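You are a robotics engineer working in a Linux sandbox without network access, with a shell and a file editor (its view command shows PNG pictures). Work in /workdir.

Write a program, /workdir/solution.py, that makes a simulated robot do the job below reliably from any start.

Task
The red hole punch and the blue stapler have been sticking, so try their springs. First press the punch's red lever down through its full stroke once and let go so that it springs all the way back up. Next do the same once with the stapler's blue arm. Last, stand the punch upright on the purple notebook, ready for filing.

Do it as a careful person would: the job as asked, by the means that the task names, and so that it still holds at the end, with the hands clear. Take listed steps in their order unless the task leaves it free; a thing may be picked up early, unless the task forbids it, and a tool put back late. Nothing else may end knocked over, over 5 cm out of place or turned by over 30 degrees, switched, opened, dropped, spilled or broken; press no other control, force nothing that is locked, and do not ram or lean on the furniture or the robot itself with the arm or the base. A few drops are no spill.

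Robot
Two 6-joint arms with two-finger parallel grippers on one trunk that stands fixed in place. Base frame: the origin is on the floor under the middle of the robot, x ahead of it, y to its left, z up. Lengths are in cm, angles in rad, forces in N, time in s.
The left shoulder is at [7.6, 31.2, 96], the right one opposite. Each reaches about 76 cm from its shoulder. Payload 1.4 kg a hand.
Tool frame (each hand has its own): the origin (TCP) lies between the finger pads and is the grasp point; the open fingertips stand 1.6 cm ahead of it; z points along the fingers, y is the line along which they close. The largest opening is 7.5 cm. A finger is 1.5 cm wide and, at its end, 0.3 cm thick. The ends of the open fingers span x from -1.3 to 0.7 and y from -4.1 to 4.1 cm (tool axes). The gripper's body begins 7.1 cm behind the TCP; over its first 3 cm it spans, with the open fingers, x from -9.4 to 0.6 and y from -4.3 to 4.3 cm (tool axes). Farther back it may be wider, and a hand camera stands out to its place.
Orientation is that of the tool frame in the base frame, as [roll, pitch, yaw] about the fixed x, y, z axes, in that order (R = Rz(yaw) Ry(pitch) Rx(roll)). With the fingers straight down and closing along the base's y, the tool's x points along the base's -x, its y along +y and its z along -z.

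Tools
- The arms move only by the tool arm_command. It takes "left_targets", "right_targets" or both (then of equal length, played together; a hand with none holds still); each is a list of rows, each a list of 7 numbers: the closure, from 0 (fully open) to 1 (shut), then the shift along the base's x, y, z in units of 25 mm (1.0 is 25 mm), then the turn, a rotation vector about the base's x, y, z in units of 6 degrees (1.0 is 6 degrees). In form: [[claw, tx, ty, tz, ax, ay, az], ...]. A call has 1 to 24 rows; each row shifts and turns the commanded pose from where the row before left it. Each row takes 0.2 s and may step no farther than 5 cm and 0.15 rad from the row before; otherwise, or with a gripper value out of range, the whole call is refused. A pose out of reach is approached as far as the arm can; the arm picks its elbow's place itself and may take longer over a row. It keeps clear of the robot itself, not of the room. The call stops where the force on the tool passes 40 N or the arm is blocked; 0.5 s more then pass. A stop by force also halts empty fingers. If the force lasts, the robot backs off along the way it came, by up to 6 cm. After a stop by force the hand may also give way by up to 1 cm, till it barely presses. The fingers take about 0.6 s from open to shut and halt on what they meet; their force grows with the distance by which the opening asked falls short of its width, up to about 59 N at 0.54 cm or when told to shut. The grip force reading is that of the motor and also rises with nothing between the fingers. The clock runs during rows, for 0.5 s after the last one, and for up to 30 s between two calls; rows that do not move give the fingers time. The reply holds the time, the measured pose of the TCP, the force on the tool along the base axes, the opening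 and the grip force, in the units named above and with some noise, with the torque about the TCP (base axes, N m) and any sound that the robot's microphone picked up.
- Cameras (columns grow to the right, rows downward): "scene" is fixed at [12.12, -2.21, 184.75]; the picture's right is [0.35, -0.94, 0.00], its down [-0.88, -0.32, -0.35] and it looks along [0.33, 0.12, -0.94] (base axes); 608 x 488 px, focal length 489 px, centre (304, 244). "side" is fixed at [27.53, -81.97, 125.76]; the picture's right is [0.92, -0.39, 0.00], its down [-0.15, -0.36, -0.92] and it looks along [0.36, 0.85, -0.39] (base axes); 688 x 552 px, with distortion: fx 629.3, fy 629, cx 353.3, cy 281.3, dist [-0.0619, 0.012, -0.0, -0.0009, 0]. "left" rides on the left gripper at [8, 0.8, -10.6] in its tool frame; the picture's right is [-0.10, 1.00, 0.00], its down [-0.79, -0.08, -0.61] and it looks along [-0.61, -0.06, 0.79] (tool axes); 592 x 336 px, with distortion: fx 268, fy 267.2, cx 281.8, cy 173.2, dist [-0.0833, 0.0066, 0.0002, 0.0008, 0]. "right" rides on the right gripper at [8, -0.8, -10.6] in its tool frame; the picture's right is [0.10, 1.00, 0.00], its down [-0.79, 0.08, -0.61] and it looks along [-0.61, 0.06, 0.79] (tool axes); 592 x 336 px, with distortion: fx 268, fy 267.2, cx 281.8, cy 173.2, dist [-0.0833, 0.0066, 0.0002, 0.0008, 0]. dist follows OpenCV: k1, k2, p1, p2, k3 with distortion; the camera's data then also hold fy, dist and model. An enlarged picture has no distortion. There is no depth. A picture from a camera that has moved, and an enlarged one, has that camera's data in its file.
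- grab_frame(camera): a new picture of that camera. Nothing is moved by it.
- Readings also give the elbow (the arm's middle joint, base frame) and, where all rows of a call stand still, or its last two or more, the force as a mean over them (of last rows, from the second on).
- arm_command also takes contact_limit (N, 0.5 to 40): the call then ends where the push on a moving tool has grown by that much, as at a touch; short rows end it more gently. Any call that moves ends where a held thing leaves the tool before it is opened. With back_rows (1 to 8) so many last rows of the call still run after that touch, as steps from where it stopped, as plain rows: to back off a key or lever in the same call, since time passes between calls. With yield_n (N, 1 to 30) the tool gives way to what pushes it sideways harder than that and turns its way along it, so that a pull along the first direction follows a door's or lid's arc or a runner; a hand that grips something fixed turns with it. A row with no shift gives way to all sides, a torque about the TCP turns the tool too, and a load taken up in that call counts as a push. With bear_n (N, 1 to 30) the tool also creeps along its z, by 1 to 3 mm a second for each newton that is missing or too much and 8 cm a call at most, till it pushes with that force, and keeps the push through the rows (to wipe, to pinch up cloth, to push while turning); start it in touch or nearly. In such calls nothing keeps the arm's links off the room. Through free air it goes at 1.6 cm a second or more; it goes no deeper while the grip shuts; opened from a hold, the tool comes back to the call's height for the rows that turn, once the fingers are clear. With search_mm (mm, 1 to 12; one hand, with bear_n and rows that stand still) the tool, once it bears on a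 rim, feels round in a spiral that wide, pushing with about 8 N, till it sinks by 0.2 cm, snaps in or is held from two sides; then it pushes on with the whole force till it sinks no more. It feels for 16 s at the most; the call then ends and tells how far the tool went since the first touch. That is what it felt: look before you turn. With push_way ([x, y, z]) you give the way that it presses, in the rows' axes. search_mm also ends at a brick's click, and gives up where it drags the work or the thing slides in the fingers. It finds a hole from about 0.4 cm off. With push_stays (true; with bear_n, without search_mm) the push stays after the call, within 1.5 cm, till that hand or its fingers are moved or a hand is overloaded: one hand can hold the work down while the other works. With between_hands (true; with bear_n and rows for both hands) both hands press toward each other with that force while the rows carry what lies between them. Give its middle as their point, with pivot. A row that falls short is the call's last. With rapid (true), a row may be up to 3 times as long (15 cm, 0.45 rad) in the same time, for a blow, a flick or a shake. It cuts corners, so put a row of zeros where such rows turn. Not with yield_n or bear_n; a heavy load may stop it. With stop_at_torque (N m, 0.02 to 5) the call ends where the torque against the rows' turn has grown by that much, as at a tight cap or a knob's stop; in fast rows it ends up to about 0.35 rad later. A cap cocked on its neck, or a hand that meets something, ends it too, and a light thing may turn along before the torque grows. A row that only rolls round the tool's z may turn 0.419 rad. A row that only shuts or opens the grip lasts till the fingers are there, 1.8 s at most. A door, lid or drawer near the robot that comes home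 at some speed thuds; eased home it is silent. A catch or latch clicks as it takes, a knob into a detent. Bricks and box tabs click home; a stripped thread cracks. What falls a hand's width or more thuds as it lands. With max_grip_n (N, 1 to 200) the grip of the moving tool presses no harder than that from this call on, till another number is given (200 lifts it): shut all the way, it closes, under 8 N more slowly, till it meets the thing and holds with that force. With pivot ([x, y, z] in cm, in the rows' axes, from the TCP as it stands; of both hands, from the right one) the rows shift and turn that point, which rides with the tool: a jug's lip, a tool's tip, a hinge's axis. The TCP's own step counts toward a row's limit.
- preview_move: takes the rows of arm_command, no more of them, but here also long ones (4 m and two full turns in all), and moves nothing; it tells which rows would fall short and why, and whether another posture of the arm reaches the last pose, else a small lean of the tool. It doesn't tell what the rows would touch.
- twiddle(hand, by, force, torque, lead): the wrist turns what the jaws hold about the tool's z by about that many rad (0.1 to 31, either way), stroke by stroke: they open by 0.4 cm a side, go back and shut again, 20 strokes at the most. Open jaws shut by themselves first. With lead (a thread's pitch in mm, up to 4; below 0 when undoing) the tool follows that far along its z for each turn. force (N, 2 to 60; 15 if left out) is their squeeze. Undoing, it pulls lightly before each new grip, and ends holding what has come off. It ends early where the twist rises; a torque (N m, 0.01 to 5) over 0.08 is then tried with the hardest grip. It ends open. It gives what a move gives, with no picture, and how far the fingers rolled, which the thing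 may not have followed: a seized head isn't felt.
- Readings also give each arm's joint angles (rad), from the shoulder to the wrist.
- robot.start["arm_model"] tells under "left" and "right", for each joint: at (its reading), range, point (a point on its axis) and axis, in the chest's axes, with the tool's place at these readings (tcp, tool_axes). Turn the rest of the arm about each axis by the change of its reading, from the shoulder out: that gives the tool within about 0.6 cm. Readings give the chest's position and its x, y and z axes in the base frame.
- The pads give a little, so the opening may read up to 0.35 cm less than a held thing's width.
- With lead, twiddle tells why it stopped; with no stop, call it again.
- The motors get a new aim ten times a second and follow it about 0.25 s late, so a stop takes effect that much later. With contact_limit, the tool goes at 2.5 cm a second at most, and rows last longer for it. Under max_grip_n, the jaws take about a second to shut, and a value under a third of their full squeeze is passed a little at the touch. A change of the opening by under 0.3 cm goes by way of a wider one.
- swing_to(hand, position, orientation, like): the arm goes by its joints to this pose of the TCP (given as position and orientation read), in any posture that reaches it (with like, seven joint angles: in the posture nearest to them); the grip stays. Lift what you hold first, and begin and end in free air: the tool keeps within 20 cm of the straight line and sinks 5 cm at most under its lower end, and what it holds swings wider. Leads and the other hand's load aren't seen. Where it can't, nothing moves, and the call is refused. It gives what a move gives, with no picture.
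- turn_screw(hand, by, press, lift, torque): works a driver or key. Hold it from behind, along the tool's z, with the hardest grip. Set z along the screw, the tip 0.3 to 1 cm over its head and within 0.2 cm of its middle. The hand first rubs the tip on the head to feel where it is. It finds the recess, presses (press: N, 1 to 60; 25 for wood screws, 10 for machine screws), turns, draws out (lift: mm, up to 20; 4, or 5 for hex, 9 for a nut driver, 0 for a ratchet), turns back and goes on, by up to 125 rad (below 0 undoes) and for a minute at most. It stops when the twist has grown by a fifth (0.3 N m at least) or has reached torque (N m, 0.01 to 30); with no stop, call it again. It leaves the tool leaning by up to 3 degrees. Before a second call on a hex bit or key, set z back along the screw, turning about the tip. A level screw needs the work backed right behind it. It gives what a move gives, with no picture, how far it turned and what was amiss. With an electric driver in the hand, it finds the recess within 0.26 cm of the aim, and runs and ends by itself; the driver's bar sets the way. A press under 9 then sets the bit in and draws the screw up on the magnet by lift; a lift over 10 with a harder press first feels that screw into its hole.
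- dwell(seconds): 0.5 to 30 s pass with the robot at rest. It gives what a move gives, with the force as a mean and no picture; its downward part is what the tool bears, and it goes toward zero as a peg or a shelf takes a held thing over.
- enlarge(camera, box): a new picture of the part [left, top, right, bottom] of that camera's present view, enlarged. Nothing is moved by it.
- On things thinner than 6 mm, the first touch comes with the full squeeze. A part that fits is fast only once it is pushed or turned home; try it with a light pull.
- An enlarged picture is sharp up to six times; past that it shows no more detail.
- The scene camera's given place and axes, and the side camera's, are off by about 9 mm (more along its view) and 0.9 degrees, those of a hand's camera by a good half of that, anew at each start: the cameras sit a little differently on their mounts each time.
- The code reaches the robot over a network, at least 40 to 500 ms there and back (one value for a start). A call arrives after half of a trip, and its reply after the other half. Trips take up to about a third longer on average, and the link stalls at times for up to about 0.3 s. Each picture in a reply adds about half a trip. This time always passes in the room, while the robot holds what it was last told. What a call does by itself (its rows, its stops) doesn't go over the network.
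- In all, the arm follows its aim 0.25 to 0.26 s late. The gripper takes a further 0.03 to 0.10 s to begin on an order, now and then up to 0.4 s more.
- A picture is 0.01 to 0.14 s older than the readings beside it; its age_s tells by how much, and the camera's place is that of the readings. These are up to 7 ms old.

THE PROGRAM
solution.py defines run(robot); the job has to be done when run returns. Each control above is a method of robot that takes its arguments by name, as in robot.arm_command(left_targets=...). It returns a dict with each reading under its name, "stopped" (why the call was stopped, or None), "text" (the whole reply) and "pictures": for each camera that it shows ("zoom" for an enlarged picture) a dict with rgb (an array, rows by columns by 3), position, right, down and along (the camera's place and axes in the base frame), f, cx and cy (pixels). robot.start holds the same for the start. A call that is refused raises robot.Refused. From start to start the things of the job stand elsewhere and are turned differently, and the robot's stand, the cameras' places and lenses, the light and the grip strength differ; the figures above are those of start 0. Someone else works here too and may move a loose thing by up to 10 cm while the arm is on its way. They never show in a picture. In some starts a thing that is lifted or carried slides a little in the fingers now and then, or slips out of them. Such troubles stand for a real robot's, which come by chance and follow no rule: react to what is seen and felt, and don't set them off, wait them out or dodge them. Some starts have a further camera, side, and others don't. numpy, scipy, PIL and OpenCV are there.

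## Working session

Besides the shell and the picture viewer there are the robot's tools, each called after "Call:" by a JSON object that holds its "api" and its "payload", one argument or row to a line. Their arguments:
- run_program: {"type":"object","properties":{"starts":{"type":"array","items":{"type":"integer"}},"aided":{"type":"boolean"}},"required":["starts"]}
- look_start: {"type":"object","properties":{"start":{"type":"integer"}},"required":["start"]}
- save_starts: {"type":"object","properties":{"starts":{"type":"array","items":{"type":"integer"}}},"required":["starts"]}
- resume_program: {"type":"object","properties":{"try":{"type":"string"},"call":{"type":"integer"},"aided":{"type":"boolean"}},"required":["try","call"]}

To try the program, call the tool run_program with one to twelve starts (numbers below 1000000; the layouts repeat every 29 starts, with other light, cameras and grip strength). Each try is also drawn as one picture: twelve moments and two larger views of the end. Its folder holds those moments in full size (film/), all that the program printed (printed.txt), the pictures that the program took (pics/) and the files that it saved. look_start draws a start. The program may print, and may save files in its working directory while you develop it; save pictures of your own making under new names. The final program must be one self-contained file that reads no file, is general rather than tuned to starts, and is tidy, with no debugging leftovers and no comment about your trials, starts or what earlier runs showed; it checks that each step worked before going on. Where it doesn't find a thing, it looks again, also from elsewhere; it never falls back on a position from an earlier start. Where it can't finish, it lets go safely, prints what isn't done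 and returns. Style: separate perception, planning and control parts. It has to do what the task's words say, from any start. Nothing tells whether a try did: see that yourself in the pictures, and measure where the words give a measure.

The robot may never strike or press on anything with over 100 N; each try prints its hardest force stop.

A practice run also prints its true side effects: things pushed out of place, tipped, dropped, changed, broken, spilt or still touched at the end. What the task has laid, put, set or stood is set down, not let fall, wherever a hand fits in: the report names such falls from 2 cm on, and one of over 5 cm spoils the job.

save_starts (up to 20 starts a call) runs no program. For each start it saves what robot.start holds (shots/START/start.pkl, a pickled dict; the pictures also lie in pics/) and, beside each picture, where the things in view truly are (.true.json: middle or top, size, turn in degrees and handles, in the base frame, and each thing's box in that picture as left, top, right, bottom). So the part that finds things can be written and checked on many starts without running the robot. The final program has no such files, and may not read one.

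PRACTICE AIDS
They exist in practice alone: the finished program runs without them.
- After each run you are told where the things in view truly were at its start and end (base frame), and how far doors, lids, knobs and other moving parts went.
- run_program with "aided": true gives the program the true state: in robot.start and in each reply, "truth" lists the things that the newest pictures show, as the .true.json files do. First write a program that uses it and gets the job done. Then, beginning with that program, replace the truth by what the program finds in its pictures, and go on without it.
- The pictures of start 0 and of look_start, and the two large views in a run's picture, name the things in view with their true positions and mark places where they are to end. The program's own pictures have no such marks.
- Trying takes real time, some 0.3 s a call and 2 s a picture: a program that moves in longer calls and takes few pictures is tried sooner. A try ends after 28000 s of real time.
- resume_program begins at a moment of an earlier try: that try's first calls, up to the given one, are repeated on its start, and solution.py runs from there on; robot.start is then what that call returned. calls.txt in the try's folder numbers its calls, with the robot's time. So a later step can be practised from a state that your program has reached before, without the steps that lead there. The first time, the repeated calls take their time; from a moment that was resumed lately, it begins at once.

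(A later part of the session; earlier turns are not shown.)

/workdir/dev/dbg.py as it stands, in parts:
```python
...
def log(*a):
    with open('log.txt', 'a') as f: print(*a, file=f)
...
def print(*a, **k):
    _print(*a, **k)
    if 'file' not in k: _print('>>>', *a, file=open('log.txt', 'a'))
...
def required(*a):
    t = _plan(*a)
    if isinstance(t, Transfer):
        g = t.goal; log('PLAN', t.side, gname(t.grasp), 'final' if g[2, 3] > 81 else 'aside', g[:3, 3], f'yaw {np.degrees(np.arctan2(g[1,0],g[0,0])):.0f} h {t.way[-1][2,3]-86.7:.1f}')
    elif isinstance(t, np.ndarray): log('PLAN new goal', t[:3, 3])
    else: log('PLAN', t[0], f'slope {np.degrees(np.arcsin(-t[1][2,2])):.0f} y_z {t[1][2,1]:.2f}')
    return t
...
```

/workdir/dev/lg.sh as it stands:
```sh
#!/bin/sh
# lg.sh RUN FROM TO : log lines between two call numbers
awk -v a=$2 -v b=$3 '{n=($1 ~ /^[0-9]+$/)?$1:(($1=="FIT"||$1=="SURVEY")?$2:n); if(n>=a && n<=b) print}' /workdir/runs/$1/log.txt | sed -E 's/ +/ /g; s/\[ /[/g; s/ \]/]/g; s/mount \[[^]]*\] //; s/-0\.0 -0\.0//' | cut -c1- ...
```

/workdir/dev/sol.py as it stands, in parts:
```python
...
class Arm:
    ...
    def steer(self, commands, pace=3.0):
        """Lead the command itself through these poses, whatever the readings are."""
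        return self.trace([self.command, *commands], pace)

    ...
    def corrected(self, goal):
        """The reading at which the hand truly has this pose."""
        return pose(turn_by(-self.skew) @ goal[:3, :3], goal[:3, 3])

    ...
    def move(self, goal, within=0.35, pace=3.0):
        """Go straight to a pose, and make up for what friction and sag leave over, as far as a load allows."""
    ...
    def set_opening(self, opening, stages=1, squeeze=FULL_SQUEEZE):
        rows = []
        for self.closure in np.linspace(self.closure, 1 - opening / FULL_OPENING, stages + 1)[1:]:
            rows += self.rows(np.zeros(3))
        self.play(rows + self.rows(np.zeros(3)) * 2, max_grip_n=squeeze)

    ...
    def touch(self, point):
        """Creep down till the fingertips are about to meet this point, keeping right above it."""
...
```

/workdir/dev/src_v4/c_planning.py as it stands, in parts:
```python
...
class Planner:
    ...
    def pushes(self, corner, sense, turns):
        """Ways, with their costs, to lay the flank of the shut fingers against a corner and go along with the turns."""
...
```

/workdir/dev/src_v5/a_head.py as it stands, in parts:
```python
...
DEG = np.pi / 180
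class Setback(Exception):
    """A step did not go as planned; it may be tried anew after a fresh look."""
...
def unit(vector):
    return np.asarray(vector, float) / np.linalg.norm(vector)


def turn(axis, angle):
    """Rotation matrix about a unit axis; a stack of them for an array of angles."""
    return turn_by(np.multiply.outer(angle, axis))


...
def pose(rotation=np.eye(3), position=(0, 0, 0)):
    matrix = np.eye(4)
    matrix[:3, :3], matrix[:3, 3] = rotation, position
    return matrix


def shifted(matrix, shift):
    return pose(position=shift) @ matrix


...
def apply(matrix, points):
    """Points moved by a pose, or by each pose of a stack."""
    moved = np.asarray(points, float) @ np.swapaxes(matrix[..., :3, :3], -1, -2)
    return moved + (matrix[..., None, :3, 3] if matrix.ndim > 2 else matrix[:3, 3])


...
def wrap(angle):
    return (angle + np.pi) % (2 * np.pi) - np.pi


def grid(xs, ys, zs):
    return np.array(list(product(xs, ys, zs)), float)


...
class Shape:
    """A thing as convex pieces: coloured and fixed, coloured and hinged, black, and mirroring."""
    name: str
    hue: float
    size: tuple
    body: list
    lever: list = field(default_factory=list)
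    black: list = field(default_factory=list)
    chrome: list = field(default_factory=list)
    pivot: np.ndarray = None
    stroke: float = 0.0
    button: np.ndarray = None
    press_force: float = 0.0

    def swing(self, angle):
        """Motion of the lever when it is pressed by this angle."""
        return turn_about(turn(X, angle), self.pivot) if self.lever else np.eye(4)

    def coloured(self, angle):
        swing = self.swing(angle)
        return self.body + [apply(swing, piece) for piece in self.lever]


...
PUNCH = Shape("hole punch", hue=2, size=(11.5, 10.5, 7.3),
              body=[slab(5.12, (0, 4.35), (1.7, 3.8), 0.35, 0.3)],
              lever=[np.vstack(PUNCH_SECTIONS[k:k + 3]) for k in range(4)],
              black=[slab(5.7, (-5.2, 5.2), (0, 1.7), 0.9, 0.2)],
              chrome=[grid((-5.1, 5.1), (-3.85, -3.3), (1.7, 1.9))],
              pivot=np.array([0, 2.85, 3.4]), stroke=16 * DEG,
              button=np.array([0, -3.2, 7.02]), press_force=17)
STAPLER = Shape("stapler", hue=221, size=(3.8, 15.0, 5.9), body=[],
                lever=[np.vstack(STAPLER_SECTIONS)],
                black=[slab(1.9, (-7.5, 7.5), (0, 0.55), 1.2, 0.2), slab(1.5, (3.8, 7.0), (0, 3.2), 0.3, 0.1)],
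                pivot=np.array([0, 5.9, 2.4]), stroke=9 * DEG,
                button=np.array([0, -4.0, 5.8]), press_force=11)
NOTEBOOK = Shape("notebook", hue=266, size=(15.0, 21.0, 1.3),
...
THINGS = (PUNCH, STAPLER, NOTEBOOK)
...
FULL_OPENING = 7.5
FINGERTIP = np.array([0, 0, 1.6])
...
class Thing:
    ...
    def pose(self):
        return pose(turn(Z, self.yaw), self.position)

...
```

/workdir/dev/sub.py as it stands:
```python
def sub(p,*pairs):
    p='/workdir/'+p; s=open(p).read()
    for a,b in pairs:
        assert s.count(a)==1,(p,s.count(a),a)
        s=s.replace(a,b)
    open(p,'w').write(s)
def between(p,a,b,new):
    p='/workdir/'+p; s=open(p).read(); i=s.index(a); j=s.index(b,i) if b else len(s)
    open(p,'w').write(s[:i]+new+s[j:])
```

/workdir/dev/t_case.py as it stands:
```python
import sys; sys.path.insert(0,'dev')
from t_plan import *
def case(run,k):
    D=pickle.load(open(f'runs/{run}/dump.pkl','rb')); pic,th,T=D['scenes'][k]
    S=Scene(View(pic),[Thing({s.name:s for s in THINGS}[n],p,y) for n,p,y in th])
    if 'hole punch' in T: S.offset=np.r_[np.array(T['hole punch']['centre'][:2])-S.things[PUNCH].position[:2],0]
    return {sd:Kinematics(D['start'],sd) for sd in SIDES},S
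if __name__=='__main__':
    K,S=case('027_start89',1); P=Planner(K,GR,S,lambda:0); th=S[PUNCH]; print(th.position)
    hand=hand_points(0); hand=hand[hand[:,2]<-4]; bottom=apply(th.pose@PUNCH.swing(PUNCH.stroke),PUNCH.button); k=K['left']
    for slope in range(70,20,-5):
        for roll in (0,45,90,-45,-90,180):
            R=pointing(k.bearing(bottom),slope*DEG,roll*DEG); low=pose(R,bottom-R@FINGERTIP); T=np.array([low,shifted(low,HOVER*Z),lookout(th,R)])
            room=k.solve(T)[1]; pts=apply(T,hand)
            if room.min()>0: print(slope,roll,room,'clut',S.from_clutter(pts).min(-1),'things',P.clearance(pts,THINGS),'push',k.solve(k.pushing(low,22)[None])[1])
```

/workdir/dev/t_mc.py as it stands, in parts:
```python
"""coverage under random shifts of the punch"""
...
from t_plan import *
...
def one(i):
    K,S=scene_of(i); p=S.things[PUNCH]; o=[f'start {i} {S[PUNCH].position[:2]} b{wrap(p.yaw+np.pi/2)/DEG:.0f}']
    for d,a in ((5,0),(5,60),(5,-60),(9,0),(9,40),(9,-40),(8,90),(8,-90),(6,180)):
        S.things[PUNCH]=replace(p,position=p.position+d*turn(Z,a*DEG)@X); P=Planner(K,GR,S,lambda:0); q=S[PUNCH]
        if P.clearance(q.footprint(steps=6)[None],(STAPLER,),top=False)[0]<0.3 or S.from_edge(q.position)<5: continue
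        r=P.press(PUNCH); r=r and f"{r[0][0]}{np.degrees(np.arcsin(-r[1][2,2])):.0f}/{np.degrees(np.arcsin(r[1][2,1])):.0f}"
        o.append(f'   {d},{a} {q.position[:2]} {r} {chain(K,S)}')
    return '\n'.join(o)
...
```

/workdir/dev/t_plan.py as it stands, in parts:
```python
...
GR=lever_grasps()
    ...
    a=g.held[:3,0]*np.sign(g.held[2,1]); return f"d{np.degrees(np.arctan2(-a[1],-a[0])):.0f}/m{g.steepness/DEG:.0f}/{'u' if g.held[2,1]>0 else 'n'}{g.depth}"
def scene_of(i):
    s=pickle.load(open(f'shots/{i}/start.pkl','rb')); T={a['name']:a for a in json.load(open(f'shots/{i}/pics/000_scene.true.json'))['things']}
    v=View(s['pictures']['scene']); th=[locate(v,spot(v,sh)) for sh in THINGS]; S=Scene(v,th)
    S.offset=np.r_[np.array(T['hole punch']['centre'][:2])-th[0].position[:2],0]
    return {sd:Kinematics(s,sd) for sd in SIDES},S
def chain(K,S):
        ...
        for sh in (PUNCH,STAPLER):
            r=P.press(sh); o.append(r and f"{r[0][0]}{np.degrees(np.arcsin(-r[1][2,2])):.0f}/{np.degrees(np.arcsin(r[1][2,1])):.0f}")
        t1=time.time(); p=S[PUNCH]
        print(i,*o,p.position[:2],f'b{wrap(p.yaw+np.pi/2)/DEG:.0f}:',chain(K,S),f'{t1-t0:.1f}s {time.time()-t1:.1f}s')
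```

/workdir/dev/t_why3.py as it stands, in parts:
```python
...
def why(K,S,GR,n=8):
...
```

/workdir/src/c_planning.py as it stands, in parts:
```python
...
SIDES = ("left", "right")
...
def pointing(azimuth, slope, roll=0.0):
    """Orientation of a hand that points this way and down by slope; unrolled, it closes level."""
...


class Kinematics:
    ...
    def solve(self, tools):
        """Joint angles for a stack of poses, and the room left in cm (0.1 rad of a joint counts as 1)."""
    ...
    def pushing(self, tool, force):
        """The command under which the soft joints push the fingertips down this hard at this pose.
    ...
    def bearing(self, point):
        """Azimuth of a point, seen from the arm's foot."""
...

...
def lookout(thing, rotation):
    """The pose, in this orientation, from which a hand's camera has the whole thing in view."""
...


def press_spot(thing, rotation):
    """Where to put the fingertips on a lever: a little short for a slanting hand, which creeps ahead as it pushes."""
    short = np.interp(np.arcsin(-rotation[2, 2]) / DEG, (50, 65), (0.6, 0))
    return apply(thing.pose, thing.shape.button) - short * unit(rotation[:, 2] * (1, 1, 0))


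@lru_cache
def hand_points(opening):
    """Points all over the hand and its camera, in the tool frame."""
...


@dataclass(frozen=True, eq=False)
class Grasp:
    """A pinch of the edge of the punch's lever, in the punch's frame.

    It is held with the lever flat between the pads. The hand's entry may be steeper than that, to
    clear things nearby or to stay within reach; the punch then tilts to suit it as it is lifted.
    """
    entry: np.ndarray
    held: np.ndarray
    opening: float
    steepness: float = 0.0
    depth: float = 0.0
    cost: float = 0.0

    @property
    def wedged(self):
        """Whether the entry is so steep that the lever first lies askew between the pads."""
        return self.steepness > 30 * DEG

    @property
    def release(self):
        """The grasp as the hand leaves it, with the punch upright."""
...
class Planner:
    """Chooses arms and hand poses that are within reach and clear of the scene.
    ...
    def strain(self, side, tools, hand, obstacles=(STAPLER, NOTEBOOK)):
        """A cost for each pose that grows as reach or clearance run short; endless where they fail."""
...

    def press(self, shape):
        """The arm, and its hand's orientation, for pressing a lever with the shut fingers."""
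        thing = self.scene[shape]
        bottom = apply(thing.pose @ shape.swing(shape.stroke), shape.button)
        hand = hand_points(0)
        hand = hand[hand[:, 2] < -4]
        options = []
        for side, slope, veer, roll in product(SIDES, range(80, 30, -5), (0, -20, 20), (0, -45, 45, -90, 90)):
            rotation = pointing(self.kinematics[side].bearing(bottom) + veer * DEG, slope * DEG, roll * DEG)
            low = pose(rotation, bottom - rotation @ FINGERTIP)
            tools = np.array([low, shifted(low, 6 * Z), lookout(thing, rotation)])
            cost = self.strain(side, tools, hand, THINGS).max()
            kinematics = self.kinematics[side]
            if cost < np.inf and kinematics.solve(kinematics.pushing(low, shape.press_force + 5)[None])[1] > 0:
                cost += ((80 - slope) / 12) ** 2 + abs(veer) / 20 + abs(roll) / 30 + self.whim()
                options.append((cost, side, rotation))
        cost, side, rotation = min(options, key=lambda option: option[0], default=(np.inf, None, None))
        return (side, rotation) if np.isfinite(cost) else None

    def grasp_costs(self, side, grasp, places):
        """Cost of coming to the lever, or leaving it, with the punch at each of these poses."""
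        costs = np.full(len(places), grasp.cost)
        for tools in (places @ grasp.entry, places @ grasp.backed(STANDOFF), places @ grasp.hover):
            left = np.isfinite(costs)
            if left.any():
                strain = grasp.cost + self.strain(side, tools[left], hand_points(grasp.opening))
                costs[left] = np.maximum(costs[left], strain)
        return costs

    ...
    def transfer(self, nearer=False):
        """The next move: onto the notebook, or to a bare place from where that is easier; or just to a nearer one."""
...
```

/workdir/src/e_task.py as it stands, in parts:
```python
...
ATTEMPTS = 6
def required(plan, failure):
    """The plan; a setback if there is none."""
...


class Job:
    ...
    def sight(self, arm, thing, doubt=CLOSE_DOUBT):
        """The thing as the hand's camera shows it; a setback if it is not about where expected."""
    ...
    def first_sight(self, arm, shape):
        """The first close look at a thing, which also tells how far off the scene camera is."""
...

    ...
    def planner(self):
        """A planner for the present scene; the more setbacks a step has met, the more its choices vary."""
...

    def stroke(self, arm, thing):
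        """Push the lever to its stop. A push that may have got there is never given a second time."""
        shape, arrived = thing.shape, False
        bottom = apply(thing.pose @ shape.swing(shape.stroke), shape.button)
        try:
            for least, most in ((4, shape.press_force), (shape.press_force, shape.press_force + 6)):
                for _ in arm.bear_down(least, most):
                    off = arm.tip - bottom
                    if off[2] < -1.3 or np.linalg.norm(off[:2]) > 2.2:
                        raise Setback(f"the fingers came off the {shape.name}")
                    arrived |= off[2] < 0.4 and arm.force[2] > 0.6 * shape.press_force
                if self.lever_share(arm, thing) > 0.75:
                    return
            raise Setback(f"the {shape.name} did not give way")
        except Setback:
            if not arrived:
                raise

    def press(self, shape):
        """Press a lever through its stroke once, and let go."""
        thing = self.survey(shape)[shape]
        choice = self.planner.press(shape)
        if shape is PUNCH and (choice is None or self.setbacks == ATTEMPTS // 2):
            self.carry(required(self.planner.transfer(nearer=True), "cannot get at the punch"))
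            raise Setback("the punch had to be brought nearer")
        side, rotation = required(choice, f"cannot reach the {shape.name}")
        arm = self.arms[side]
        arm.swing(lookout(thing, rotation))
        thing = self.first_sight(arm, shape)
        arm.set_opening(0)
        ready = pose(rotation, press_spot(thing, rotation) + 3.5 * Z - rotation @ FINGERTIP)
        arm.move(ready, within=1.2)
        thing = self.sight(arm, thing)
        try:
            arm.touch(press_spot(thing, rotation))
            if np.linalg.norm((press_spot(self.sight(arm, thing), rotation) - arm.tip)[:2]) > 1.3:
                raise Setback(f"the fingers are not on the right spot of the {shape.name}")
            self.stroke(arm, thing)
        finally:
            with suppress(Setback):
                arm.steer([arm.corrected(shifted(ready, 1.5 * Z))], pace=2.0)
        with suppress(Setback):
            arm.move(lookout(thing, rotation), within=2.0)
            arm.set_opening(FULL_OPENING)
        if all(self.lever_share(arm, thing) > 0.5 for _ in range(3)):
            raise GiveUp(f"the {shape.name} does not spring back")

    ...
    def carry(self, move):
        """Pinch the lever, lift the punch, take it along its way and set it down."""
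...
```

```bash
cd /workdir && cat > /tmp/e.py <<'E'
import sys; sys.path.insert(0,'dev')
from sub import *
between('src/c_planning.py','def press_spot','@lru_cache','''@dataclass(frozen=True, eq=False)
class Press:
    """A push on a lever with the shut fingers: the arm, its hand's orientation, and the place in the thing's frame."""
    side: str
    rotation: np.ndarray
    button: np.ndarray

    def hand(self, tip):
        """The hand's pose with its fingertips at this point."""
        return pose(self.rotation, tip - self.rotation @ FINGERTIP)

    def top(self, thing):
        """Where to meet the lever: a little short for a slanting hand, which creeps ahead as it pushes."""
        short = np.interp(np.arcsin(-self.rotation[2, 2]) / DEG, (50, 65), (0.6, 0))
        return apply(thing.pose, self.button) - short * unit(self.rotation[:, 2] * (1, 1, 0))

    def bottom(self, thing):
        return apply(thing.pose @ thing.shape.swing(thing.shape.stroke), self.button)


''')
between('src/c_planning.py','    def press(self, shape):','    def grasp_costs','''    def press_cost(self, press, thing):
        """Cost of looking at a lever, coming down on it and pushing it home in this way."""
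        kinematics, hand = self.kinematics[press.side], hand_points(0)
        hand, others = hand[hand[:, 2] < -4], [shape for shape in THINGS if shape is not thing.shape]
        high, low = press.hand(press.top(thing)), press.hand(press.bottom(thing))
        tools = np.array([lookout(thing, press.rotation), shifted(high, 4 * Z), high])
        cost = max(*self.strain(press.side, tools, hand, THINGS), *self.strain(press.side, low[None], hand, others))
        if cost == np.inf or kinematics.solve(kinematics.pushing(low, thing.shape.press_force + 5)[None])[1] < 0:
            return np.inf
        return cost

    def press(self, shape):
        """The best way to press a thing's lever, or None."""
        thing, best, least = self.scene[shape], None, np.inf
        ways = product(SIDES, shape.buttons, range(80, 30, -5), (0, -20, 20), (0, -45, 45, -90, 90))
        for side, button, slope, veer, roll in ways:
            cost = ((80 - slope) / 12) ** 2 + abs(veer) / 20 + abs(roll) / 30 + abs(button[0]) / 1.5 + self.whim()
            if cost < least:
                azimuth = self.kinematics[side].bearing(apply(thing.pose, button)) + veer * DEG
                press = Press(side, pointing(azimuth, slope * DEG, roll * DEG), button)
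                cost += self.press_cost(press, thing)
                best, least = (press, cost) if cost < least else (best, least)
        return best

''')
sub('src/a_head.py',('    button: np.ndarray = None','    buttons: np.ndarray = None'),
('button=np.array([0, -3.2, 7.02])','buttons=grid((0, -2.5, 2.5), [-3.2], [7.0])'),('button=np.array([0, -4.0, 5.8])','buttons=grid([0], [-4.0], [5.8])'))
sub('src/e_task.py',
('def stroke(self, arm, thing):','def stroke(self, arm, thing, bottom):'),
('''        bottom = apply(thing.pose @ shape.swing(shape.stroke), shape.button)
''',''))
between('src/e_task.py','        choice = self.planner.press(shape)','        if all(self.lever_share','''        press = self.planner.press(shape)
        if shape is PUNCH and (press is None or self.setbacks == ATTEMPTS // 2):
            self.carry(required(self.planner.transfer(nearer=True), "cannot get at the punch"))
            raise Setback("the punch had to be brought nearer")
        arm = self.arms[required(press, f"cannot reach the {shape.name}").side]
        arm.swing(lookout(thing, press.rotation))
        thing = self.first_sight(arm, shape)
        arm.set_opening(0)
        ready = press.hand(press.top(thing) + 3.5 * Z)
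        arm.move(ready, within=1.2)
        thing = self.sight(arm, thing)
        try:
            arm.touch(press.top(thing))
            if np.linalg.norm((press.top(self.sight(arm, thing)) - arm.tip)[:2]) > 1.3:
                raise Setback(f"the fingers are not on the right spot of the {shape.name}")
            self.stroke(arm, thing, press.bottom(thing))
        finally:
            with suppress(Setback):
                arm.steer([arm.corrected(shifted(ready, 1.5 * Z))], pace=2.0)
        with suppress(Setback):
            arm.move(lookout(thing, press.rotation), within=2.0)
            arm.set_opening(FULL_OPENING)
''')
sub('dev/dbg.py',("""log('PLAN', t[0], f'slope {np.degrees(np.arcsin(-t[1][2,2])):.0f} y_z {t[1][2,1]:.2f}')""","""log('PLAN', t.side, f'slope {np.degrees(np.arcsin(-t.rotation[2,2])):.0f} y_z {t.rotation[2,1]:.2f} x{t.button[0]:.0f}')"""))
sub('dev/t_plan.py',('''o.append(r and f"{r[0][0]}{np.degrees(np.arcsin(-r[1][2,2])):.0f}/{np.degrees(np.arcsin(r[1][2,1])):.0f}")''','o.append(pname(r))'),
('def scene_of','''def pname(r): return r and f"{r.side[0]}{np.degrees(np.arcsin(-r.rotation[2,2])):.0f}/{np.degrees(np.arcsin(r.rotation[2,1])):.0f}/x{r.button[0]:.0f}"
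def scene_of'''))
sub('dev/t_mc.py',('''r=r and f"{r[0][0]}{np.degrees(np.arcsin(-r[1][2,2])):.0f}/{np.degrees(np.arcsin(r[1][2,1])):.0f}"''','r=pname(r)'))
E
python3 /tmp/e.py && sh dev/build.sh dev/dbg.py && cat > /tmp/t.py <<'E'
import sys; sys.path.insert(0,'dev')
from t_plan import *
for i in range(1,15):
    K,S=scene_of(i); p=S.things[PUNCH]; o=[]; t0=time.time(); o.append(pname(Planner(K,GR,S,lambda:0).press(STAPLER))); t1=time.time()
    for d,a in ((0,0),(5,0),(9,0),(9,-40),(5,60)):
        S.things[PUNCH]=replace(p,position=p.position+d*turn(Z,a*DEG)@X); o.append(pname(Planner(K,GR,S,lambda:0).press(PUNCH)))
    print(i,p.position[:2],f'b{wrap(p.yaw+np.pi/2)/DEG:.0f}',*o,f'{t1-t0:.1f}s')
E
python3 /tmp/t.py
```

```text
1 [63.  21.8] b99 l65/0/x0 l55/0/x0 l55/-35/x0 l50/-40/x-2 l55/-35/x-2 l60/-30/x0 0.1s
2 [65.2 25. ] b-133 l55/0/x0 l55/-35/x0 l50/40/x2 l40/50/x2 l45/-45/x2 l50/40/x0 0.3s
3 [53.3 28.1] b-58 l65/0/x0 l75/0/x0 l70/0/x0 l60/0/x0 l65/0/x0 l75/0/x0 0.1s
4 [57.3 24.3] b99 l65/0/x0 l70/0/x0 l60/0/x0 l60/30/x0 l55/0/x0 l65/0/x0 0.1s
5 [61.3 32.6] b-63 l55/35/x0 l65/0/x0 l55/0/x0 l55/35/x0 l55/0/x2 l60/0/x0 0.2s
6 [52.6 20. ] b87 l65/0/x0 l75/0/x0 l65/0/x0 l60/0/x0 l60/0/x0 l70/0/x0 0.1s
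7 [68.8 24.7] b-25 l55/0/x0 l60/30/x0 l50/40/x0 l40/50/x0 l45/45/x0 l55/-35/x0 0.2s
8 [64.2 27.8] b28 l65/0/x0 l60/0/x0 l60/30/x0 l55/-35/x0 l55/-35/x0 l60/0/x0 0.1s
9 [60.6 29.1] b31 l60/0/x0 l65/0/x0 l55/0/x0 l50/0/x0 l60/-30/x0 l60/0/x0 0.1s
10 [66.5 17.5] b83 l60/0/x0 l55/-35/x0 l50/-40/x-2 l45/-45/x-2 l45/-45/x-2 l50/0/x-2 0.1s
11 [58.1 23.6] b-19 l60/0/x0 l70/0/x0 l60/0/x0 l55/0/x0 l55/0/x0 l65/0/x0 0.1s
12 [52.1 23.5] b-102 l65/0/x0 l75/0/x0 l70/0/x0 l60/0/x0 l65/0/x0 l75/0/x0 0.1s
13 [54.4 20.1] b18 l65/0/x0 l75/0/x0 l70/0/x0 l60/0/x0 l60/0/x0 l75/0/x0 0.1s
14 [57.2 28.4] b66 l65/0/x0 l70/0/x0 l60/0/x0 l60/30/x0 l55/0/x0 l65/0/x0 0.1s
```

Call:
{"api": "run_program", "payload": {
  "starts": [117,118,123,126,128,119,129,124],
  "aided": true
}}

```text
start 117: the program ran to its end; ended at 134 s after 96 calls; force stops 0; side effects: none; picture: runs/030_start117/film.png
truly, at the start (base frame, cm): hole punch lever middle [62.8, 20.5, 85.8], turned to -0.0 degrees (shut 0.0, open 16.0); stapler arm middle [59.1, 10.0, 84.1], turned to -0.0 degrees (shut 0.0, open 9.0); hole punch middle [62.6, 21.5, 81.9], turned 10.0 degrees; notebook middle [60.7, -21.8, 80.6], turned 174.0 degrees; sponge middle [58.7, -40.0, 81.6]; mug middle [60.7, -3.0, 84.7], turned 150.0 degrees; spray bottle middle [76.7, -38.0, 93.5], turned -90.0 degrees; spray bottle trigger middle [76.7, -34.3, 102.5], turned to -0.0 degrees (shut 0.0, open 20.0); stapler middle [59.0, 10.0, 81.6], turned 0.0 degrees; tumbler middle [78.7, -10.0, 84.6], turned 0.0 degrees
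truly, at the end (base frame, cm): hole punch lever middle [59.8, -19.9, 87.1], turned to -0.0 degrees (shut 0.0, open 16.0); stapler arm middle [59.1, 10.0, 84.1], turned to -0.0 degrees (shut 0.0, open 9.0); hole punch middle [60.4, -19.1, 83.2], turned -33.0 degrees; notebook middle [60.7, -21.8, 80.6], turned 174.0 degrees; sponge middle [58.7, -40.0, 81.6]
truly, parts that move: hole punch lever turns from 0 (shut) to 16 (open) degrees: -0 at the start, -0 to 16 on the way, -0 at the end; stapler arm turns from 0 (shut) to 9 (open) degrees: -0 at the start, -0 to 9 on the way, -0 at the end; spray bottle trigger turns from 0 (shut) to 20 (open) degrees: -0 at the start, -0 to -0 on the way, -0 at the end; top sideboard drawer slides from 0 (shut) to 308 (open) mm: 0 at the start, 0 to 0 on the way, 0 at the end
Done.

start 118: the program ran to its end; ended at 118 s after 66 calls; force stops 0; side effects: none; picture: runs/030_start118/film.png
truly, at the start (base frame, cm): hole punch lever middle [67.4, 23.5, 85.8], turned to -0.0 degrees (shut 0.0, open 16.0); stapler arm middle [64.1, 10.0, 84.1], turned to -0.0 degrees (shut 0.0, open 9.0); hole punch middle [66.7, 22.7, 81.9], turned 137.0 degrees; notebook middle [65.5, -23.1, 80.6], turned 89.0 degrees; sponge middle [63.7, -40.0, 81.6]; mug middle [65.7, -3.0, 84.7], turned 150.0 degrees; spray bottle middle [81.7, -38.0, 93.5], turned -90.0 degrees; spray bottle trigger middle [81.7, -34.3, 102.5], turned to -0.0 degrees (shut 0.0, open 20.0)
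truly, at the end (base frame, cm): hole punch lever middle [67.4, 23.5, 85.8], turned to -0.0 degrees (shut 0.0, open 16.0); stapler arm middle [64.1, 10.0, 84.1], turned to -0.0 degrees (shut 0.0, open 9.0); hole punch middle [66.7, 22.7, 81.9], turned 137.0 degrees; notebook middle [65.5, -23.1, 80.6], turned 89.0 degrees
truly, parts that move: hole punch lever turns from 0 (shut) to 16 (open) degrees: -0 at the start, -0 to 16 on the way, -0 at the end; stapler arm turns from 0 (shut) to 9 (open) degrees: -0 at the start, -0 to 9 on the way, -0 at the end; spray bottle trigger turns from 0 (shut) to 20 (open) degrees: -0 at the start, -0 to -0 on the way, -0 at the end; top sideboard drawer slides from 0 (shut) to 308 (open) mm: 0 at the start, 0 to 0 on the way, 0 at the end
Trying again: cannot get at the punch
Trying again: cannot get at the punch
Trying again: cannot get at the punch
Trying again: cannot get at the punch
Trying again: cannot get at the punch
Not done (cannot get at the punch): stand the punch on the notebook

start 123: the program ran to its end; ended at 195 s after 125 calls; force stops 0; side effects: none; picture: runs/030_start123/film.png
truly, at the start (base frame, cm): hole punch lever middle [68.3, 25.0, 85.8], turned to -0.0 degrees (shut 0.0, open 16.0); stapler arm middle [64.1, 5.0, 84.1], turned to -0.0 degrees (shut 0.0, open 9.0); hole punch middle [69.2, 24.6, 81.9], turned -115.0 degrees; notebook middle [66.0, -27.0, 80.6], turned 0.0 degrees; sponge middle [63.7, -45.0, 81.6]; mug middle [65.7, -8.0, 84.7], turned 150.0 degrees; spray bottle middle [81.7, -43.0, 93.5], turned -90.0 degrees; stapler middle [64.0, 5.0, 81.6], turned 0.0 degrees
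truly, at the end (base frame, cm): hole punch lever middle [66.3, -26.2, 87.1], turned to -0.0 degrees (shut 0.0, open 16.0); stapler arm middle [64.1, 5.0, 84.1], turned to -0.0 degrees (shut 0.0, open 9.0); hole punch middle [66.8, -27.1, 83.2], turned -150.0 degrees; notebook middle [66.0, -27.0, 80.6], turned 0.0 degrees
truly, parts that move: hole punch lever turns from 0 (shut) to 16 (open) degrees: -0 at the start, -0 to 16 on the way, -0 at the end; stapler arm turns from 0 (shut) to 9 (open) degrees: -0 at the start, -0 to 9 on the way, -0 at the end; spray bottle trigger turns from 0 (shut) to 20 (open) degrees: -0 at the start, -0 to -0 on the way, -0 at the end; top sideboard drawer slides from 0 (shut) to 308 (open) mm: 0 at the start, 0 to 0 on the way, 0 at the end
Done.

start 126: the program ran to its end; ended at 122 s after 92 calls; force stops 0; side effects: none; picture: runs/030_start126/film.png
truly, at the start (base frame, cm): hole punch lever middle [66.6, 16.7, 85.8], turned to -0.0 degrees (shut 0.0, open 16.0); stapler arm middle [59.1, 5.0, 84.1], turned to -0.0 degrees (shut 0.0, open 9.0); hole punch middle [66.7, 17.7, 81.9], turned -7.0 degrees; notebook middle [59.8, -25.1, 80.6], turned 100.0 degrees; sponge middle [58.7, -45.0, 81.6]; mug middle [60.7, -8.0, 84.7], turned 150.0 degrees; blank sheet of paper middle [66.7, 46.0, 80.4], its own corners [[51.9, 35.5, 80.4], [81.5, 35.5, 80.4], [81.5, 56.5, 80.4], [51.9, 56.5, 80.4]], 100% lying open; paper tray middle [66.7, 46.0, 83.2], turned -90.0 degrees; stapler middle [59.0, 5.0, 81.6], turned 0.0 degrees; top sideboard drawer middle [61.1, 15.0, 63.0], slid to 0.0 (shut 0.0, open 30.8); spray bottle middle [76.7, -43.0, 93.5], turned -90.0 degrees; spray bottle trigger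 middle [76.7, -39.3, 102.5], turned to -0.0 degrees (shut 0.0, open 20.0); pencil pot middle [79.7, 22.0, 84.9], turned 0.0 degrees; tumbler middle [78.7, -15.0, 84.6], turned 0.0 degrees
truly, at the end (base frame, cm): hole punch lever middle [57.6, -26.1, 87.1], turned to -0.0 degrees (shut 0.0, open 16.0); stapler arm middle [59.1, 5.0, 84.1], turned to -0.0 degrees (shut 0.0, open 9.0); hole punch middle [58.3, -25.3, 83.2], turned -43.0 degrees; notebook middle [59.8, -25.1, 80.6], turned 99.0 degrees; sponge middle [58.7, -45.0, 81.6]
truly, parts that move: hole punch lever turns from 0 (shut) to 16 (open) degrees: -0 at the start, -0 to 16 on the way, -0 at the end; stapler arm turns from 0 (shut) to 9 (open) degrees: -0 at the start, -0 to 9 on the way, -0 at the end; top sideboard drawer slides from 0 (shut) to 308 (open) mm: 0 at the start, 0 to 0 on the way, 0 at the end; spray bottle trigger turns from 0 (shut) to 20 (open) degrees: -0 at the start, -0 to -0 on the way, -0 at the end
Done.

start 128: the program ran to its end; ended at 138 s after 104 calls; force stops 0; side effects: none; picture: runs/030_start128/film.png
truly, at the start (base frame, cm): hole punch lever middle [51.6, 25.4, 85.8], turned to -0.0 degrees (shut 0.0, open 16.0); stapler arm middle [59.1, 10.0, 84.1], turned to -0.0 degrees (shut 0.0, open 9.0); hole punch middle [51.4, 24.4, 81.9], turned 169.0 degrees; notebook middle [58.0, -22.8, 80.6], turned 98.0 degrees; sponge middle [58.7, -40.0, 81.6]; mug middle [60.7, -3.0, 84.7], turned 150.0 degrees; spray bottle middle [76.7, -38.0, 93.5], turned -90.0 degrees; spray bottle trigger middle [76.7, -34.3, 102.5], turned to -0.0 degrees (shut 0.0, open 20.0); tumbler middle [78.7, -10.0, 84.6], turned 0.0 degrees
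truly, at the end (base frame, cm): hole punch lever middle [58.9, -20.7, 87.1], turned to -0.0 degrees (shut 0.0, open 16.0); stapler arm middle [59.1, 10.0, 84.1], turned to -0.0 degrees (shut 0.0, open 9.0); hole punch middle [58.4, -21.6, 83.2], turned 152.0 degrees; notebook middle [58.0, -22.8, 80.6], turned 98.0 degrees; sponge middle [58.7, -40.0, 81.6]
truly, parts that move: hole punch lever turns from 0 (shut) to 16 (open) degrees: -0 at the start, -0 to 16 on the way, -0 at the end; stapler arm turns from 0 (shut) to 9 (open) degrees: -0 at the start, -0 to 9 on the way, -0 at the end; spray bottle trigger turns from 0 (shut) to 20 (open) degrees: -0 at the start, -0 to -0 on the way, -0 at the end; top sideboard drawer slides from 0 (shut) to 308 (open) mm: 0 at the start, 0 to 0 on the way, 0 at the end
Trying again: the hole punch has been moved
Done.

start 119: the program ran to its end; ended at 221 s after 126 calls; force stops 0; side effects: none; picture: runs/030_start119/film.png
truly, at the start (base frame, cm): hole punch lever middle [52.8, 27.8, 85.8], turned to -0.0 degrees (shut 0.0, open 16.0); stapler arm middle [59.1, 10.0, 84.1], turned to -0.0 degrees (shut 0.0, open 9.0); hole punch middle [53.4, 26.9, 81.9], turned -147.0 degrees; notebook middle [57.3, -21.0, 80.6], turned 101.0 degrees; sponge middle [58.7, -40.0, 81.6]; mug middle [60.7, -3.0, 84.7], turned 150.0 degrees; spray bottle middle [76.7, -38.0, 93.5], turned -90.0 degrees; spray bottle trigger middle [76.7, -34.3, 102.5], turned to -0.0 degrees (shut 0.0, open 20.0); tumbler middle [78.7, -10.0, 84.6], turned 0.0 degrees
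truly, at the end (base frame, cm): hole punch lever middle [57.4, -18.5, 87.1], turned to -0.0 degrees (shut 0.0, open 16.0); stapler arm middle [59.1, 10.0, 84.1], turned to -0.0 degrees (shut 0.0, open 9.0); hole punch middle [58.0, -19.3, 83.2], turned -142.0 degrees; notebook middle [57.4, -21.0, 80.6], turned 101.0 degrees; sponge middle [58.7, -40.0, 81.6]
truly, parts that move: hole punch lever turns from 0 (shut) to 16 (open) degrees: -0 at the start, -0 to 16 on the way, -0 at the end; stapler arm turns from 0 (shut) to 9 (open) degrees: -0 at the start, -0 to 9 on the way, -0 at the end; spray bottle trigger turns from 0 (shut) to 20 (open) degrees: -0 at the start, -0 to -0 on the way, -0 at the end; top sideboard drawer slides from 0 (shut) to 308 (open) mm: 0 at the start, 0 to 0 on the way, 0 at the end
Trying again: the hole punch has been moved
Done.

start 129: the program ran to its end; ended at 126 s after 91 calls; force stops 0; side effects: none; picture: runs/030_start129/film.png
truly, at the start (base frame, cm): hole punch lever middle [53.3, 20.4, 85.8], turned to -0.0 degrees (shut 0.0, open 16.0); stapler arm middle [59.1, 10.0, 84.1], turned to -0.0 degrees (shut 0.0, open 9.0); hole punch middle [54.3, 20.7, 81.9], turned -71.0 degrees; notebook middle [58.6, -19.4, 80.6], turned -87.0 degrees; sponge middle [58.7, -40.0, 81.6]; mug middle [60.7, -3.0, 84.7], turned 150.0 degrees; spray bottle middle [76.7, -38.0, 93.5], turned -90.0 degrees; spray bottle trigger middle [76.7, -34.3, 102.5], turned to -0.0 degrees (shut 0.0, open 20.0); stapler middle [59.0, 10.0, 81.6], turned 0.0 degrees; tumbler middle [78.7, -10.0, 84.6], turned 0.0 degrees
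truly, at the end (base frame, cm): hole punch lever middle [57.6, -19.8, 87.1], turned to -0.0 degrees (shut 0.0, open 16.0); stapler arm middle [59.1, 10.0, 84.1], turned to -0.0 degrees (shut 0.0, open 9.0); hole punch middle [58.5, -20.2, 83.2], turned -111.0 degrees; notebook middle [58.6, -19.4, 80.6], turned -86.0 degrees; sponge middle [58.7, -40.0, 81.6]
truly, parts that move: hole punch lever turns from 0 (shut) to 16 (open) degrees: -0 at the start, -0 to 16 on the way, -0 at the end; stapler arm turns from 0 (shut) to 9 (open) degrees: -0 at the start, -0 to 9 on the way, -0 at the end; spray bottle trigger turns from 0 (shut) to 20 (open) degrees: -0 at the start, -0 to -0 on the way, -0 at the end; top sideboard drawer slides from 0 (shut) to 308 (open) mm: 0 at the start, 0 to 0 on the way, 0 at the end
Done.

start 124: the program ran to its end; ended at 138 s after 93 calls; force stops 0; side effects: none; picture: runs/030_start124/film.png
truly, at the start (base frame, cm): hole punch lever middle [62.5, 26.8, 85.8], turned to -0.0 degrees (shut 0.0, open 16.0); stapler arm middle [59.1, 10.0, 84.1], turned to -0.0 degrees (shut 0.0, open 9.0); hole punch middle [63.4, 27.3, 81.9], turned -61.0 degrees; notebook middle [55.2, -22.3, 80.6], turned 102.0 degrees; sponge middle [58.7, -40.0, 81.6]; mug middle [60.7, -3.0, 84.7], turned 150.0 degrees; spray bottle middle [76.7, -38.0, 93.5], turned -90.0 degrees; spray bottle trigger middle [76.7, -34.3, 102.5], turned to -0.0 degrees (shut 0.0, open 20.0); tumbler middle [78.7, -10.0, 84.6], turned 0.0 degrees
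truly, at the end (base frame, cm): hole punch lever middle [54.6, -21.2, 87.1], turned to -0.0 degrees (shut 0.0, open 16.0); stapler arm middle [59.1, 10.0, 84.1], turned to -0.0 degrees (shut 0.0, open 9.0); hole punch middle [55.4, -21.8, 83.2], turned -123.0 degrees; notebook middle [55.2, -22.3, 80.6], turned 102.0 degrees; sponge middle [58.7, -40.0, 81.6]
truly, parts that move: hole punch lever turns from 0 (shut) to 16 (open) degrees: -0 at the start, -0 to 16 on the way, -0 at the end; stapler arm turns from 0 (shut) to 9 (open) degrees: -0 at the start, -0 to 9 on the way, -0 at the end; spray bottle trigger turns from 0 (shut) to 20 (open) degrees: -0 at the start, -0 to -0 on the way, -0 at the end; top sideboard drawer slides from 0 (shut) to 308 (open) mm: 0 at the start, 0 to 0 on the way, 0 at the end
Done.
```

```bash
cd /workdir; python3 dev/sum.py 030 | cut -c1-400; python3 dev/t_depth.py 030; cat > /tmp/t.py <<'E'
import sys; sys.path.insert(0,'dev')
from t_why3 import *
K,S=case('030_start118',2); print(S[PUNCH].position,S.offset); print(chain(K,S)); why(K,S,GR,6)
E
python3 /tmp/t.py; grep SURVEY runs/030_start118/log.txt | head -3 | cut -c1-220
```

```text
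030_start117 left s55 0.00 x0 | P16.0@13.7N/17.7#23 | left s65 0.00 x0 | S9.0@7.0N/10.0#47 | left d-90/m55/u1.75 final [ 61.57 -18.67 81.31] yaw -30 h 16.2 | tilt54#73 | >>> Done.
030_start118 left s55 0.57 x0 | P16.0@17.3N/17.3#23 | left s55 0.00 x0 | S9.0@3.6N/11.7#44 | >>> Trying again: cannot get at the punch | >>> Trying again: cannot get at the punch | >>> Trying again: cannot get at the punch | >>> Trying again: cannot get at the punch | >>> Trying again: cannot get at the punch | >>> Not done (cannot get at the punch): stand the punch on the notebook
030_start119 left s75 0.00 x0 | P16.0@12.1N/15.7#22 | left s65 0.00 x0 | S9.0@6.7N/10.0#46 | left d44/m10/n2.2 final [ 58.24 -21.04 81.32] yaw -140 h 16.2 | tilt16#68 | left d29/m0/n2.2 final [ 58.13 -20.88 81.32] yaw -140 h 7.2 | >>> Trying again: the hole punch has been moved | left d29/m0/n2.2 final [ 58.22 -20.84 81.33] yaw -140 h 7.2 | BLOCK#110 | BLOCK#115 | >>> Done.
030_start123 left s60 0.50 x0 | P16.0@16.7N/16.7#26 | left s55 0.00 x0 | S9.0@7.0N/10.2#47 | left d44/m0/n2.2 aside [59.55 17.23 80. ] yaw -105 h 16.4 | right d44/m0/n2.2 final [ 66.27 -26.53 81.3 ] yaw -150 h 16.1 | >>> Done.
030_start124 left s60 0.00 x0 | P16.0@11.1N/16.8#21 | left s65 0.00 x0 | S9.0@7.6N/11.6#47 | left d-15/m0/u2.2 final [ 55.48 -21.3 81.27] yaw -120 h 16.1 | >>> Done.
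030_start126 left s55 0.00 x-2 | P16.0@16.3N/17.5#23 | left s60 0.00 x0 | S9.0@6.7N/11.4#47 | left d-90/m35/u2.2 final [ 59.02 -23.71 81.27] yaw -40 h 16.2 | tilt38#71 | >>> Done.
030_start128 left s75 0.00 x0 | >>> Trying again: the hole punch has been moved | left s70 0.00 x0 | P16.0@15.9N/15.9#39 | left s65 0.00 x0 | S9.0@7.6N/9.6#62 | left d90/m35/n2.2 final [ 57.79 -22.19 81.3 ] yaw 150 h 16.2 | tilt39#86 | BLOCK#93 | >>> Done.
030_start129 left s75 0.00 x0 | P16.0@14.8N/15.9#22 | left s65 0.00 x0 | S9.0@5.7N/11.7#44 | right d0/m0/n2.2 final [ 59.16 -19.43 81.33] yaw -110 h 16.2 | >>> Done.
030_start117 left d-90/m55/u1.75 final tcp [-4.8 -3.3  7.5] head -79 depth 0.5 w 0.92
030_start119 left d44/m10/n2.2 final tcp [ 3.6 -3.5  9. ] head 50 depth 2.0 w 0.91
030_start119 left d29/m0/n2.2 final tcp [ 2.7 -2.6  8.9] head 31 depth 2.7 w 0.91
030_start123 left d44/m0/n2.2 aside tcp [ 3.5 -3.6  7.6] head 54 depth 2.0 w 0.94
030_start123 right d44/m0/n2.2 final tcp [ 2.8 -2.5  6.8] head 47 depth 3.4 w 0.90
030_start124 left d-15/m0/u2.2 final tcp [-0.5 -2.3  7.1] head -13 depth 2.7 w 0.90
030_start126 left d-90/m35/u2.2 final tcp [-3.3 -3.   7.5] head -94 depth 2.0 w 0.92
030_start128 left d90/m35/n2.2 final tcp [ 3.6 -3.1  8.4] head 86 depth 1.7 w 0.92
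030_start129 right d0/m0/n2.2 final tcp [-0.1 -3.   7. ] head -1 depth 1.8 w 0.91
[66.7 22.7 80. ] [0.2 0.6 0. ]
NONE
   left d90/m55/n1.3 [1.5 3.2 2.4] [1.2 3.6 6.3] [-7.   6.1 -4.6] [65.8 36.9 88.7] [-1.5]
   left d90/m55/n1.75 [1.2 2.9 2.2] [1.1 3.6 6.2] [-7.   6.1 -4.6] [66.2 36.6 88.6] [-1.6]
   left d121/m55/n1.3 [6.7 8.1 8.1] [0.8 4.3 6.8] [-7.   6.1 -4.6] [61.3 36.  87.9] [4.]
   left d105/m55/n1.3 [4.5 6.9 6.5] [0.8 3.9 6.4] [-7.   6.1 -4.6] [63.4 36.6 88.3] [1.6]
   left d105/m55/n1.75 [4.1 6.6 6.1] [0.6 3.7 6.4] [-7.   6.1 -4.6] [63.9 36.4 88.1] [1.4]
   left d105/m45/n1.75 [ 7.5 10.7 10.8] [0.4 2.6 5.5] [-7.   5.8 -4.6] [63.7 36.8 87.1] [5.]
SURVEY 5 hole punch [66.51 22.13 79.99] y137 m0.99; stapler [63.75  9.45 80.  ] y-91 m0.97; notebook [ 64.82 -23.16  79.99] y88 m0.99; off [0. 0. 0.] front [ 0.02 51.61]
SURVEY 32 hole punch [66.88 22.92 80.  ] y136 m0.98; stapler [64.27 10.28 80.  ] y-91 m0.99; notebook [ 65.27 -22.41  79.99] y88 m0.99; off [0.43 0.75 0.  ] front [ 0.  51.6]
SURVEY 56 hole punch [67.15 22.75 79.99] y137 m0.99; stapler [64.43 10.07 80.  ] y-91 m0.98; notebook [ 65.43 -22.55  79.99] y88 m0.99; off [0.62 0.62 0.  ] front [ 0.02 51.61]
```

```bash
cd /workdir && sh dev/lg.sh 030_start119 64 100 175
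```

```text
 64 l [4.01 -0.93 -0.48] -> [49.28 27.53 87.65] F [-3.9 0.5 3.1] w 4.19 sl16 P[53.4, 26.9, 81.9] y-147 t0  
 65 l [0. 0. 0.] -> [49.85 27.49 88.53] F [-0.6 0.1 0.7] w 0.92 sl14 P[53.5, 26.8, 82.5] y-146 t5 (far_down 3 side 5)  
 66 l [0.56 -0.19 6.71] -> [48.66 27.34 90.49] F [-0.5 -0.7 -7.7] w 0.91 sl23 P[51.1, 26.8, 83.8] y-143 t16 (far_down 10 side 14)  
 67 l [0. 0. 0.] -> [48.67 27.34 90.49] F [-0.3 0.2 -6.7] w 0.91 sl23 P[51.1, 26.8, 83.8] y-143 t16 (far_down 10 side 14)  
 68 l [0.76 0.15 13.35] -> [50.43 27.59 102.56] F [1.2 -1.4 -7.9] w 0.91 sl8 P[54.8, 26.6, 96.4] y-148 t2 (far_down -1 side 2)  
 69 l [-1. -0.1 1.28] -> [49.78 27.51 104.64] F [6.5 0. -3.5] w 0.91 sl5 P[54.4, 26.5, 98.6] y-149 t2 (far_down -2 side 0)  
 70 l [4.71 -48.2 -1.78] -> [54.33 -20.99 102.46] F [-8.4 12.3 -3.2] w 0.91 sl3 P[59.8, -20.9, 95.7] y-148 t10 (far_down 6 side -9)  
FIT 71 hole punch [58.51 -21.68 96.16] yaw -144.2 ang -0.0 skew [-6.47 5.71 2.17] m 0.95 c 44 d [0.46 -0.11 0.24] ERR [-1.29 -0.78 3.66] 3.8
FIT 71 notebook [58.14 -19.49 80.49] yaw 102.8 ang 0.0 skew [2.78 3.06 0.68] m 1.00 c 2 d [-0.1 1.55 0.47] ERR [0.84 1.51 0.49] 1.8
 72 l [-0.41 1.88 -9.37] -> [53.87 -18.8 93.39] F [0.5 -0.7 -0.8] w 0.91 sl5 P[59.3, -18.5, 86.6] y-141 t3 (far_down -1 side -3)  
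 73 l [0. 0. -0.8] -> [53.87 -18.78 92.71] F [-0. 0.4 -1.2] w 0.91 sl5 P[59.4, -18.5, 85.9] y-141 t3 (far_down -1 side -3)  
 74 l [0. 0. -0.8] -> [53.83 -18.81 91.92] F [-0.4 0.6 -0.9] w 0.91 sl5 P[59.3, -18.5, 85.1] y-141 t3 (far_down -0 side -3)  
 75 l [0. 0. -0.8] -> [53.81 -18.8 91.24] F [-0.5 1.1 -0.5] w 0.91 sl5 P[59.3, -18.5, 84.4] y-141 t3 (far_down -0 side -3)  
 76 l [0. 0. -0.8] -> [53.72 -18.67 90.38] F [-0.7 0.8 -0.9] w 0.91 sl5 P[59.2, -18.4, 83.6] y-141 t3 (far_down -1 side -3)  
 77 l [0. 0. -0.8] -> [53.77 -18.65 90.33] F [-2.8 4.2 0.4] w 0.91 sl4 P[59.3, -18.5, 83.6] y-140 t3 (far_down -2 side -3)  
 78 l [0. 0. -0.8] -> [53.78 -18.64 90.32] F [-5.4 7.3 2.] w 0.91 sl4 P[59.4, -18.5, 83.7] y-140 t4 (far_down -3 side -3)  
 79 l [-0.26 0.39 -2.63] -> [53.79 -18.67 90.15] F [-1.2 2.9 1.4] w 0.91 sl4 P[59.4, -18.5, 83.7] y-140 t4 (far_down -3 side -3) 0.3 -0.0 
 80 l [0. 0. 0.] -> [53.81 -18.69 90.28] F [-1. 1.6 1.3] w 4.61 sl4 P[59.4, -18.5, 83.2] y-140 t0  
 81 l [-0.02 0.02 -0.43] -> [53.8 -18.69 90.23] F [-2.4 3. 1.3] w 4.61 sl4 P[59.4, -18.5, 83.2] y-140 t0  
 82 l [-6.5 0.03 3.25] -> [47.35 -18.76 92.21] F [3.3 -4.2 -4.5] w 4.61 sl4 P[59.4, -18.5, 83.2] y-140 t0  
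 83 l [0. 0. 4.29] -> [47.36 -18.62 96.09] F [0.8 -0.2 -2.5] w 4.61 sl5 P[59.4, -18.5, 83.2] y-140 t0  
 84 l swing -> [22.16 52.25 99.98] F [3.8 3.9 2.8] w 4.61 sl75 P[59.4, -18.5, 83.2] y-140 t0  
 85 l [0. 0. 0.] -> [22.15 52.2 99.93] F [2.5 2.3 1.8] w 7.5 sl75 P[59.4, -18.5, 83.2] y-140 t0  
SURVEY 87 hole punch [60.36 -18.38 81.3] y-139 m0.92; stapler [59.37 10.3 80.] y-89 m0.96; notebook [58.13 -20.88 80.02] y102 m0.97; off [0.13 0.86 0.] front [-0.04 47.35]
PLAN left d29/m0/n2.2 final [58.13 -20.88 81.32] yaw -140 h 7.2
 88 l swing -> [51.01 -15.64 98.43] F [-4.4 5.2 1.3] w 7.5 sl11 P[59.4, -18.5, 83.2] y-140 t0  
FIT 89 hole punch [61.64 -16.45 83.53] yaw -141.5 ang 0.0 skew [6.17 -0.57 1.82] m 0.97 c 53 d [1.28 1.93 2.23] ERR [2.24 2.05 2.23] -1.5
 90 l [0. 0. 0.] -> [51.04 -15.67 98.46] F [-3.7 4.2 1.] w 4.2 sl11 P[59.4, -18.5, 83.2] y-140 t0  
 91 l [1.69 2.38 -7.13] -> [53.09 -13.4 91.81] F [0.2 -0.7 1.8] w 4.2 sl9 P[59.4, -18.5, 83.2] y-140 t0  
FIT 92 hole punch [59.71 -17.68 83.73] yaw -144.4 ang 0.0 skew [5.85 -1.15 4.46] m 0.96 c 42 d [-1.93 -1.23 0.2] ERR [0.31 0.82 2.43] -4.4
>>> Trying again: the hole punch has been moved
 93 l [0. 0. 5.53] -> [52.93 -13.2 95.69] F [0.1 0. -2.6] w 4.2 sl10 P[59.4, -18.5, 83.2] y-140 t0  
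 94 l swing -> [22.14 52.27 99.96] F [3.1 2.9 1.1] w 4.2 sl75 P[59.4, -18.5, 83.2] y-140 t0  
 95 l [0. 0. 0.] -> [22.02 52.13 99.93] F [1. -0. 0.4] w 7.5 sl75 P[59.4, -18.5, 83.2] y-140 t0  
SURVEY 97 hole punch [60.46 -18.35 81.3] y-139 m0.92; stapler [59.46 10.33 80.] y-89 m0.95; notebook [58.22 -20.84 80.03] y102 m0.95; off [0.23 0.89 0.] front [-0.04 47.35]
PLAN left d29/m0/n2.2 final [58.22 -20.84 81.33] yaw -140 h 7.2
 98 l swing -> [51.17 -15.58 98.29] F [-3.1 2.8 3.3] w 7.5 sl11 P[59.4, -18.5, 83.2] y-140 t0  
FIT 99 hole punch [58.86 -18.98 82.98] yaw -137.4 ang 0.0 skew [2.16 4.01 0.02] m 0.97 c 40 d [-1.6 -0.62 1.68] ERR [-0.54 -0.48 1.68] 2.6
 100 l [0. 0. 0.] -> [51.19 -15.63 98.55] F [-1.3 1.1 1.3] w 4.2 sl11 P[59.4, -18.5, 83.2] y-140 t0  
```

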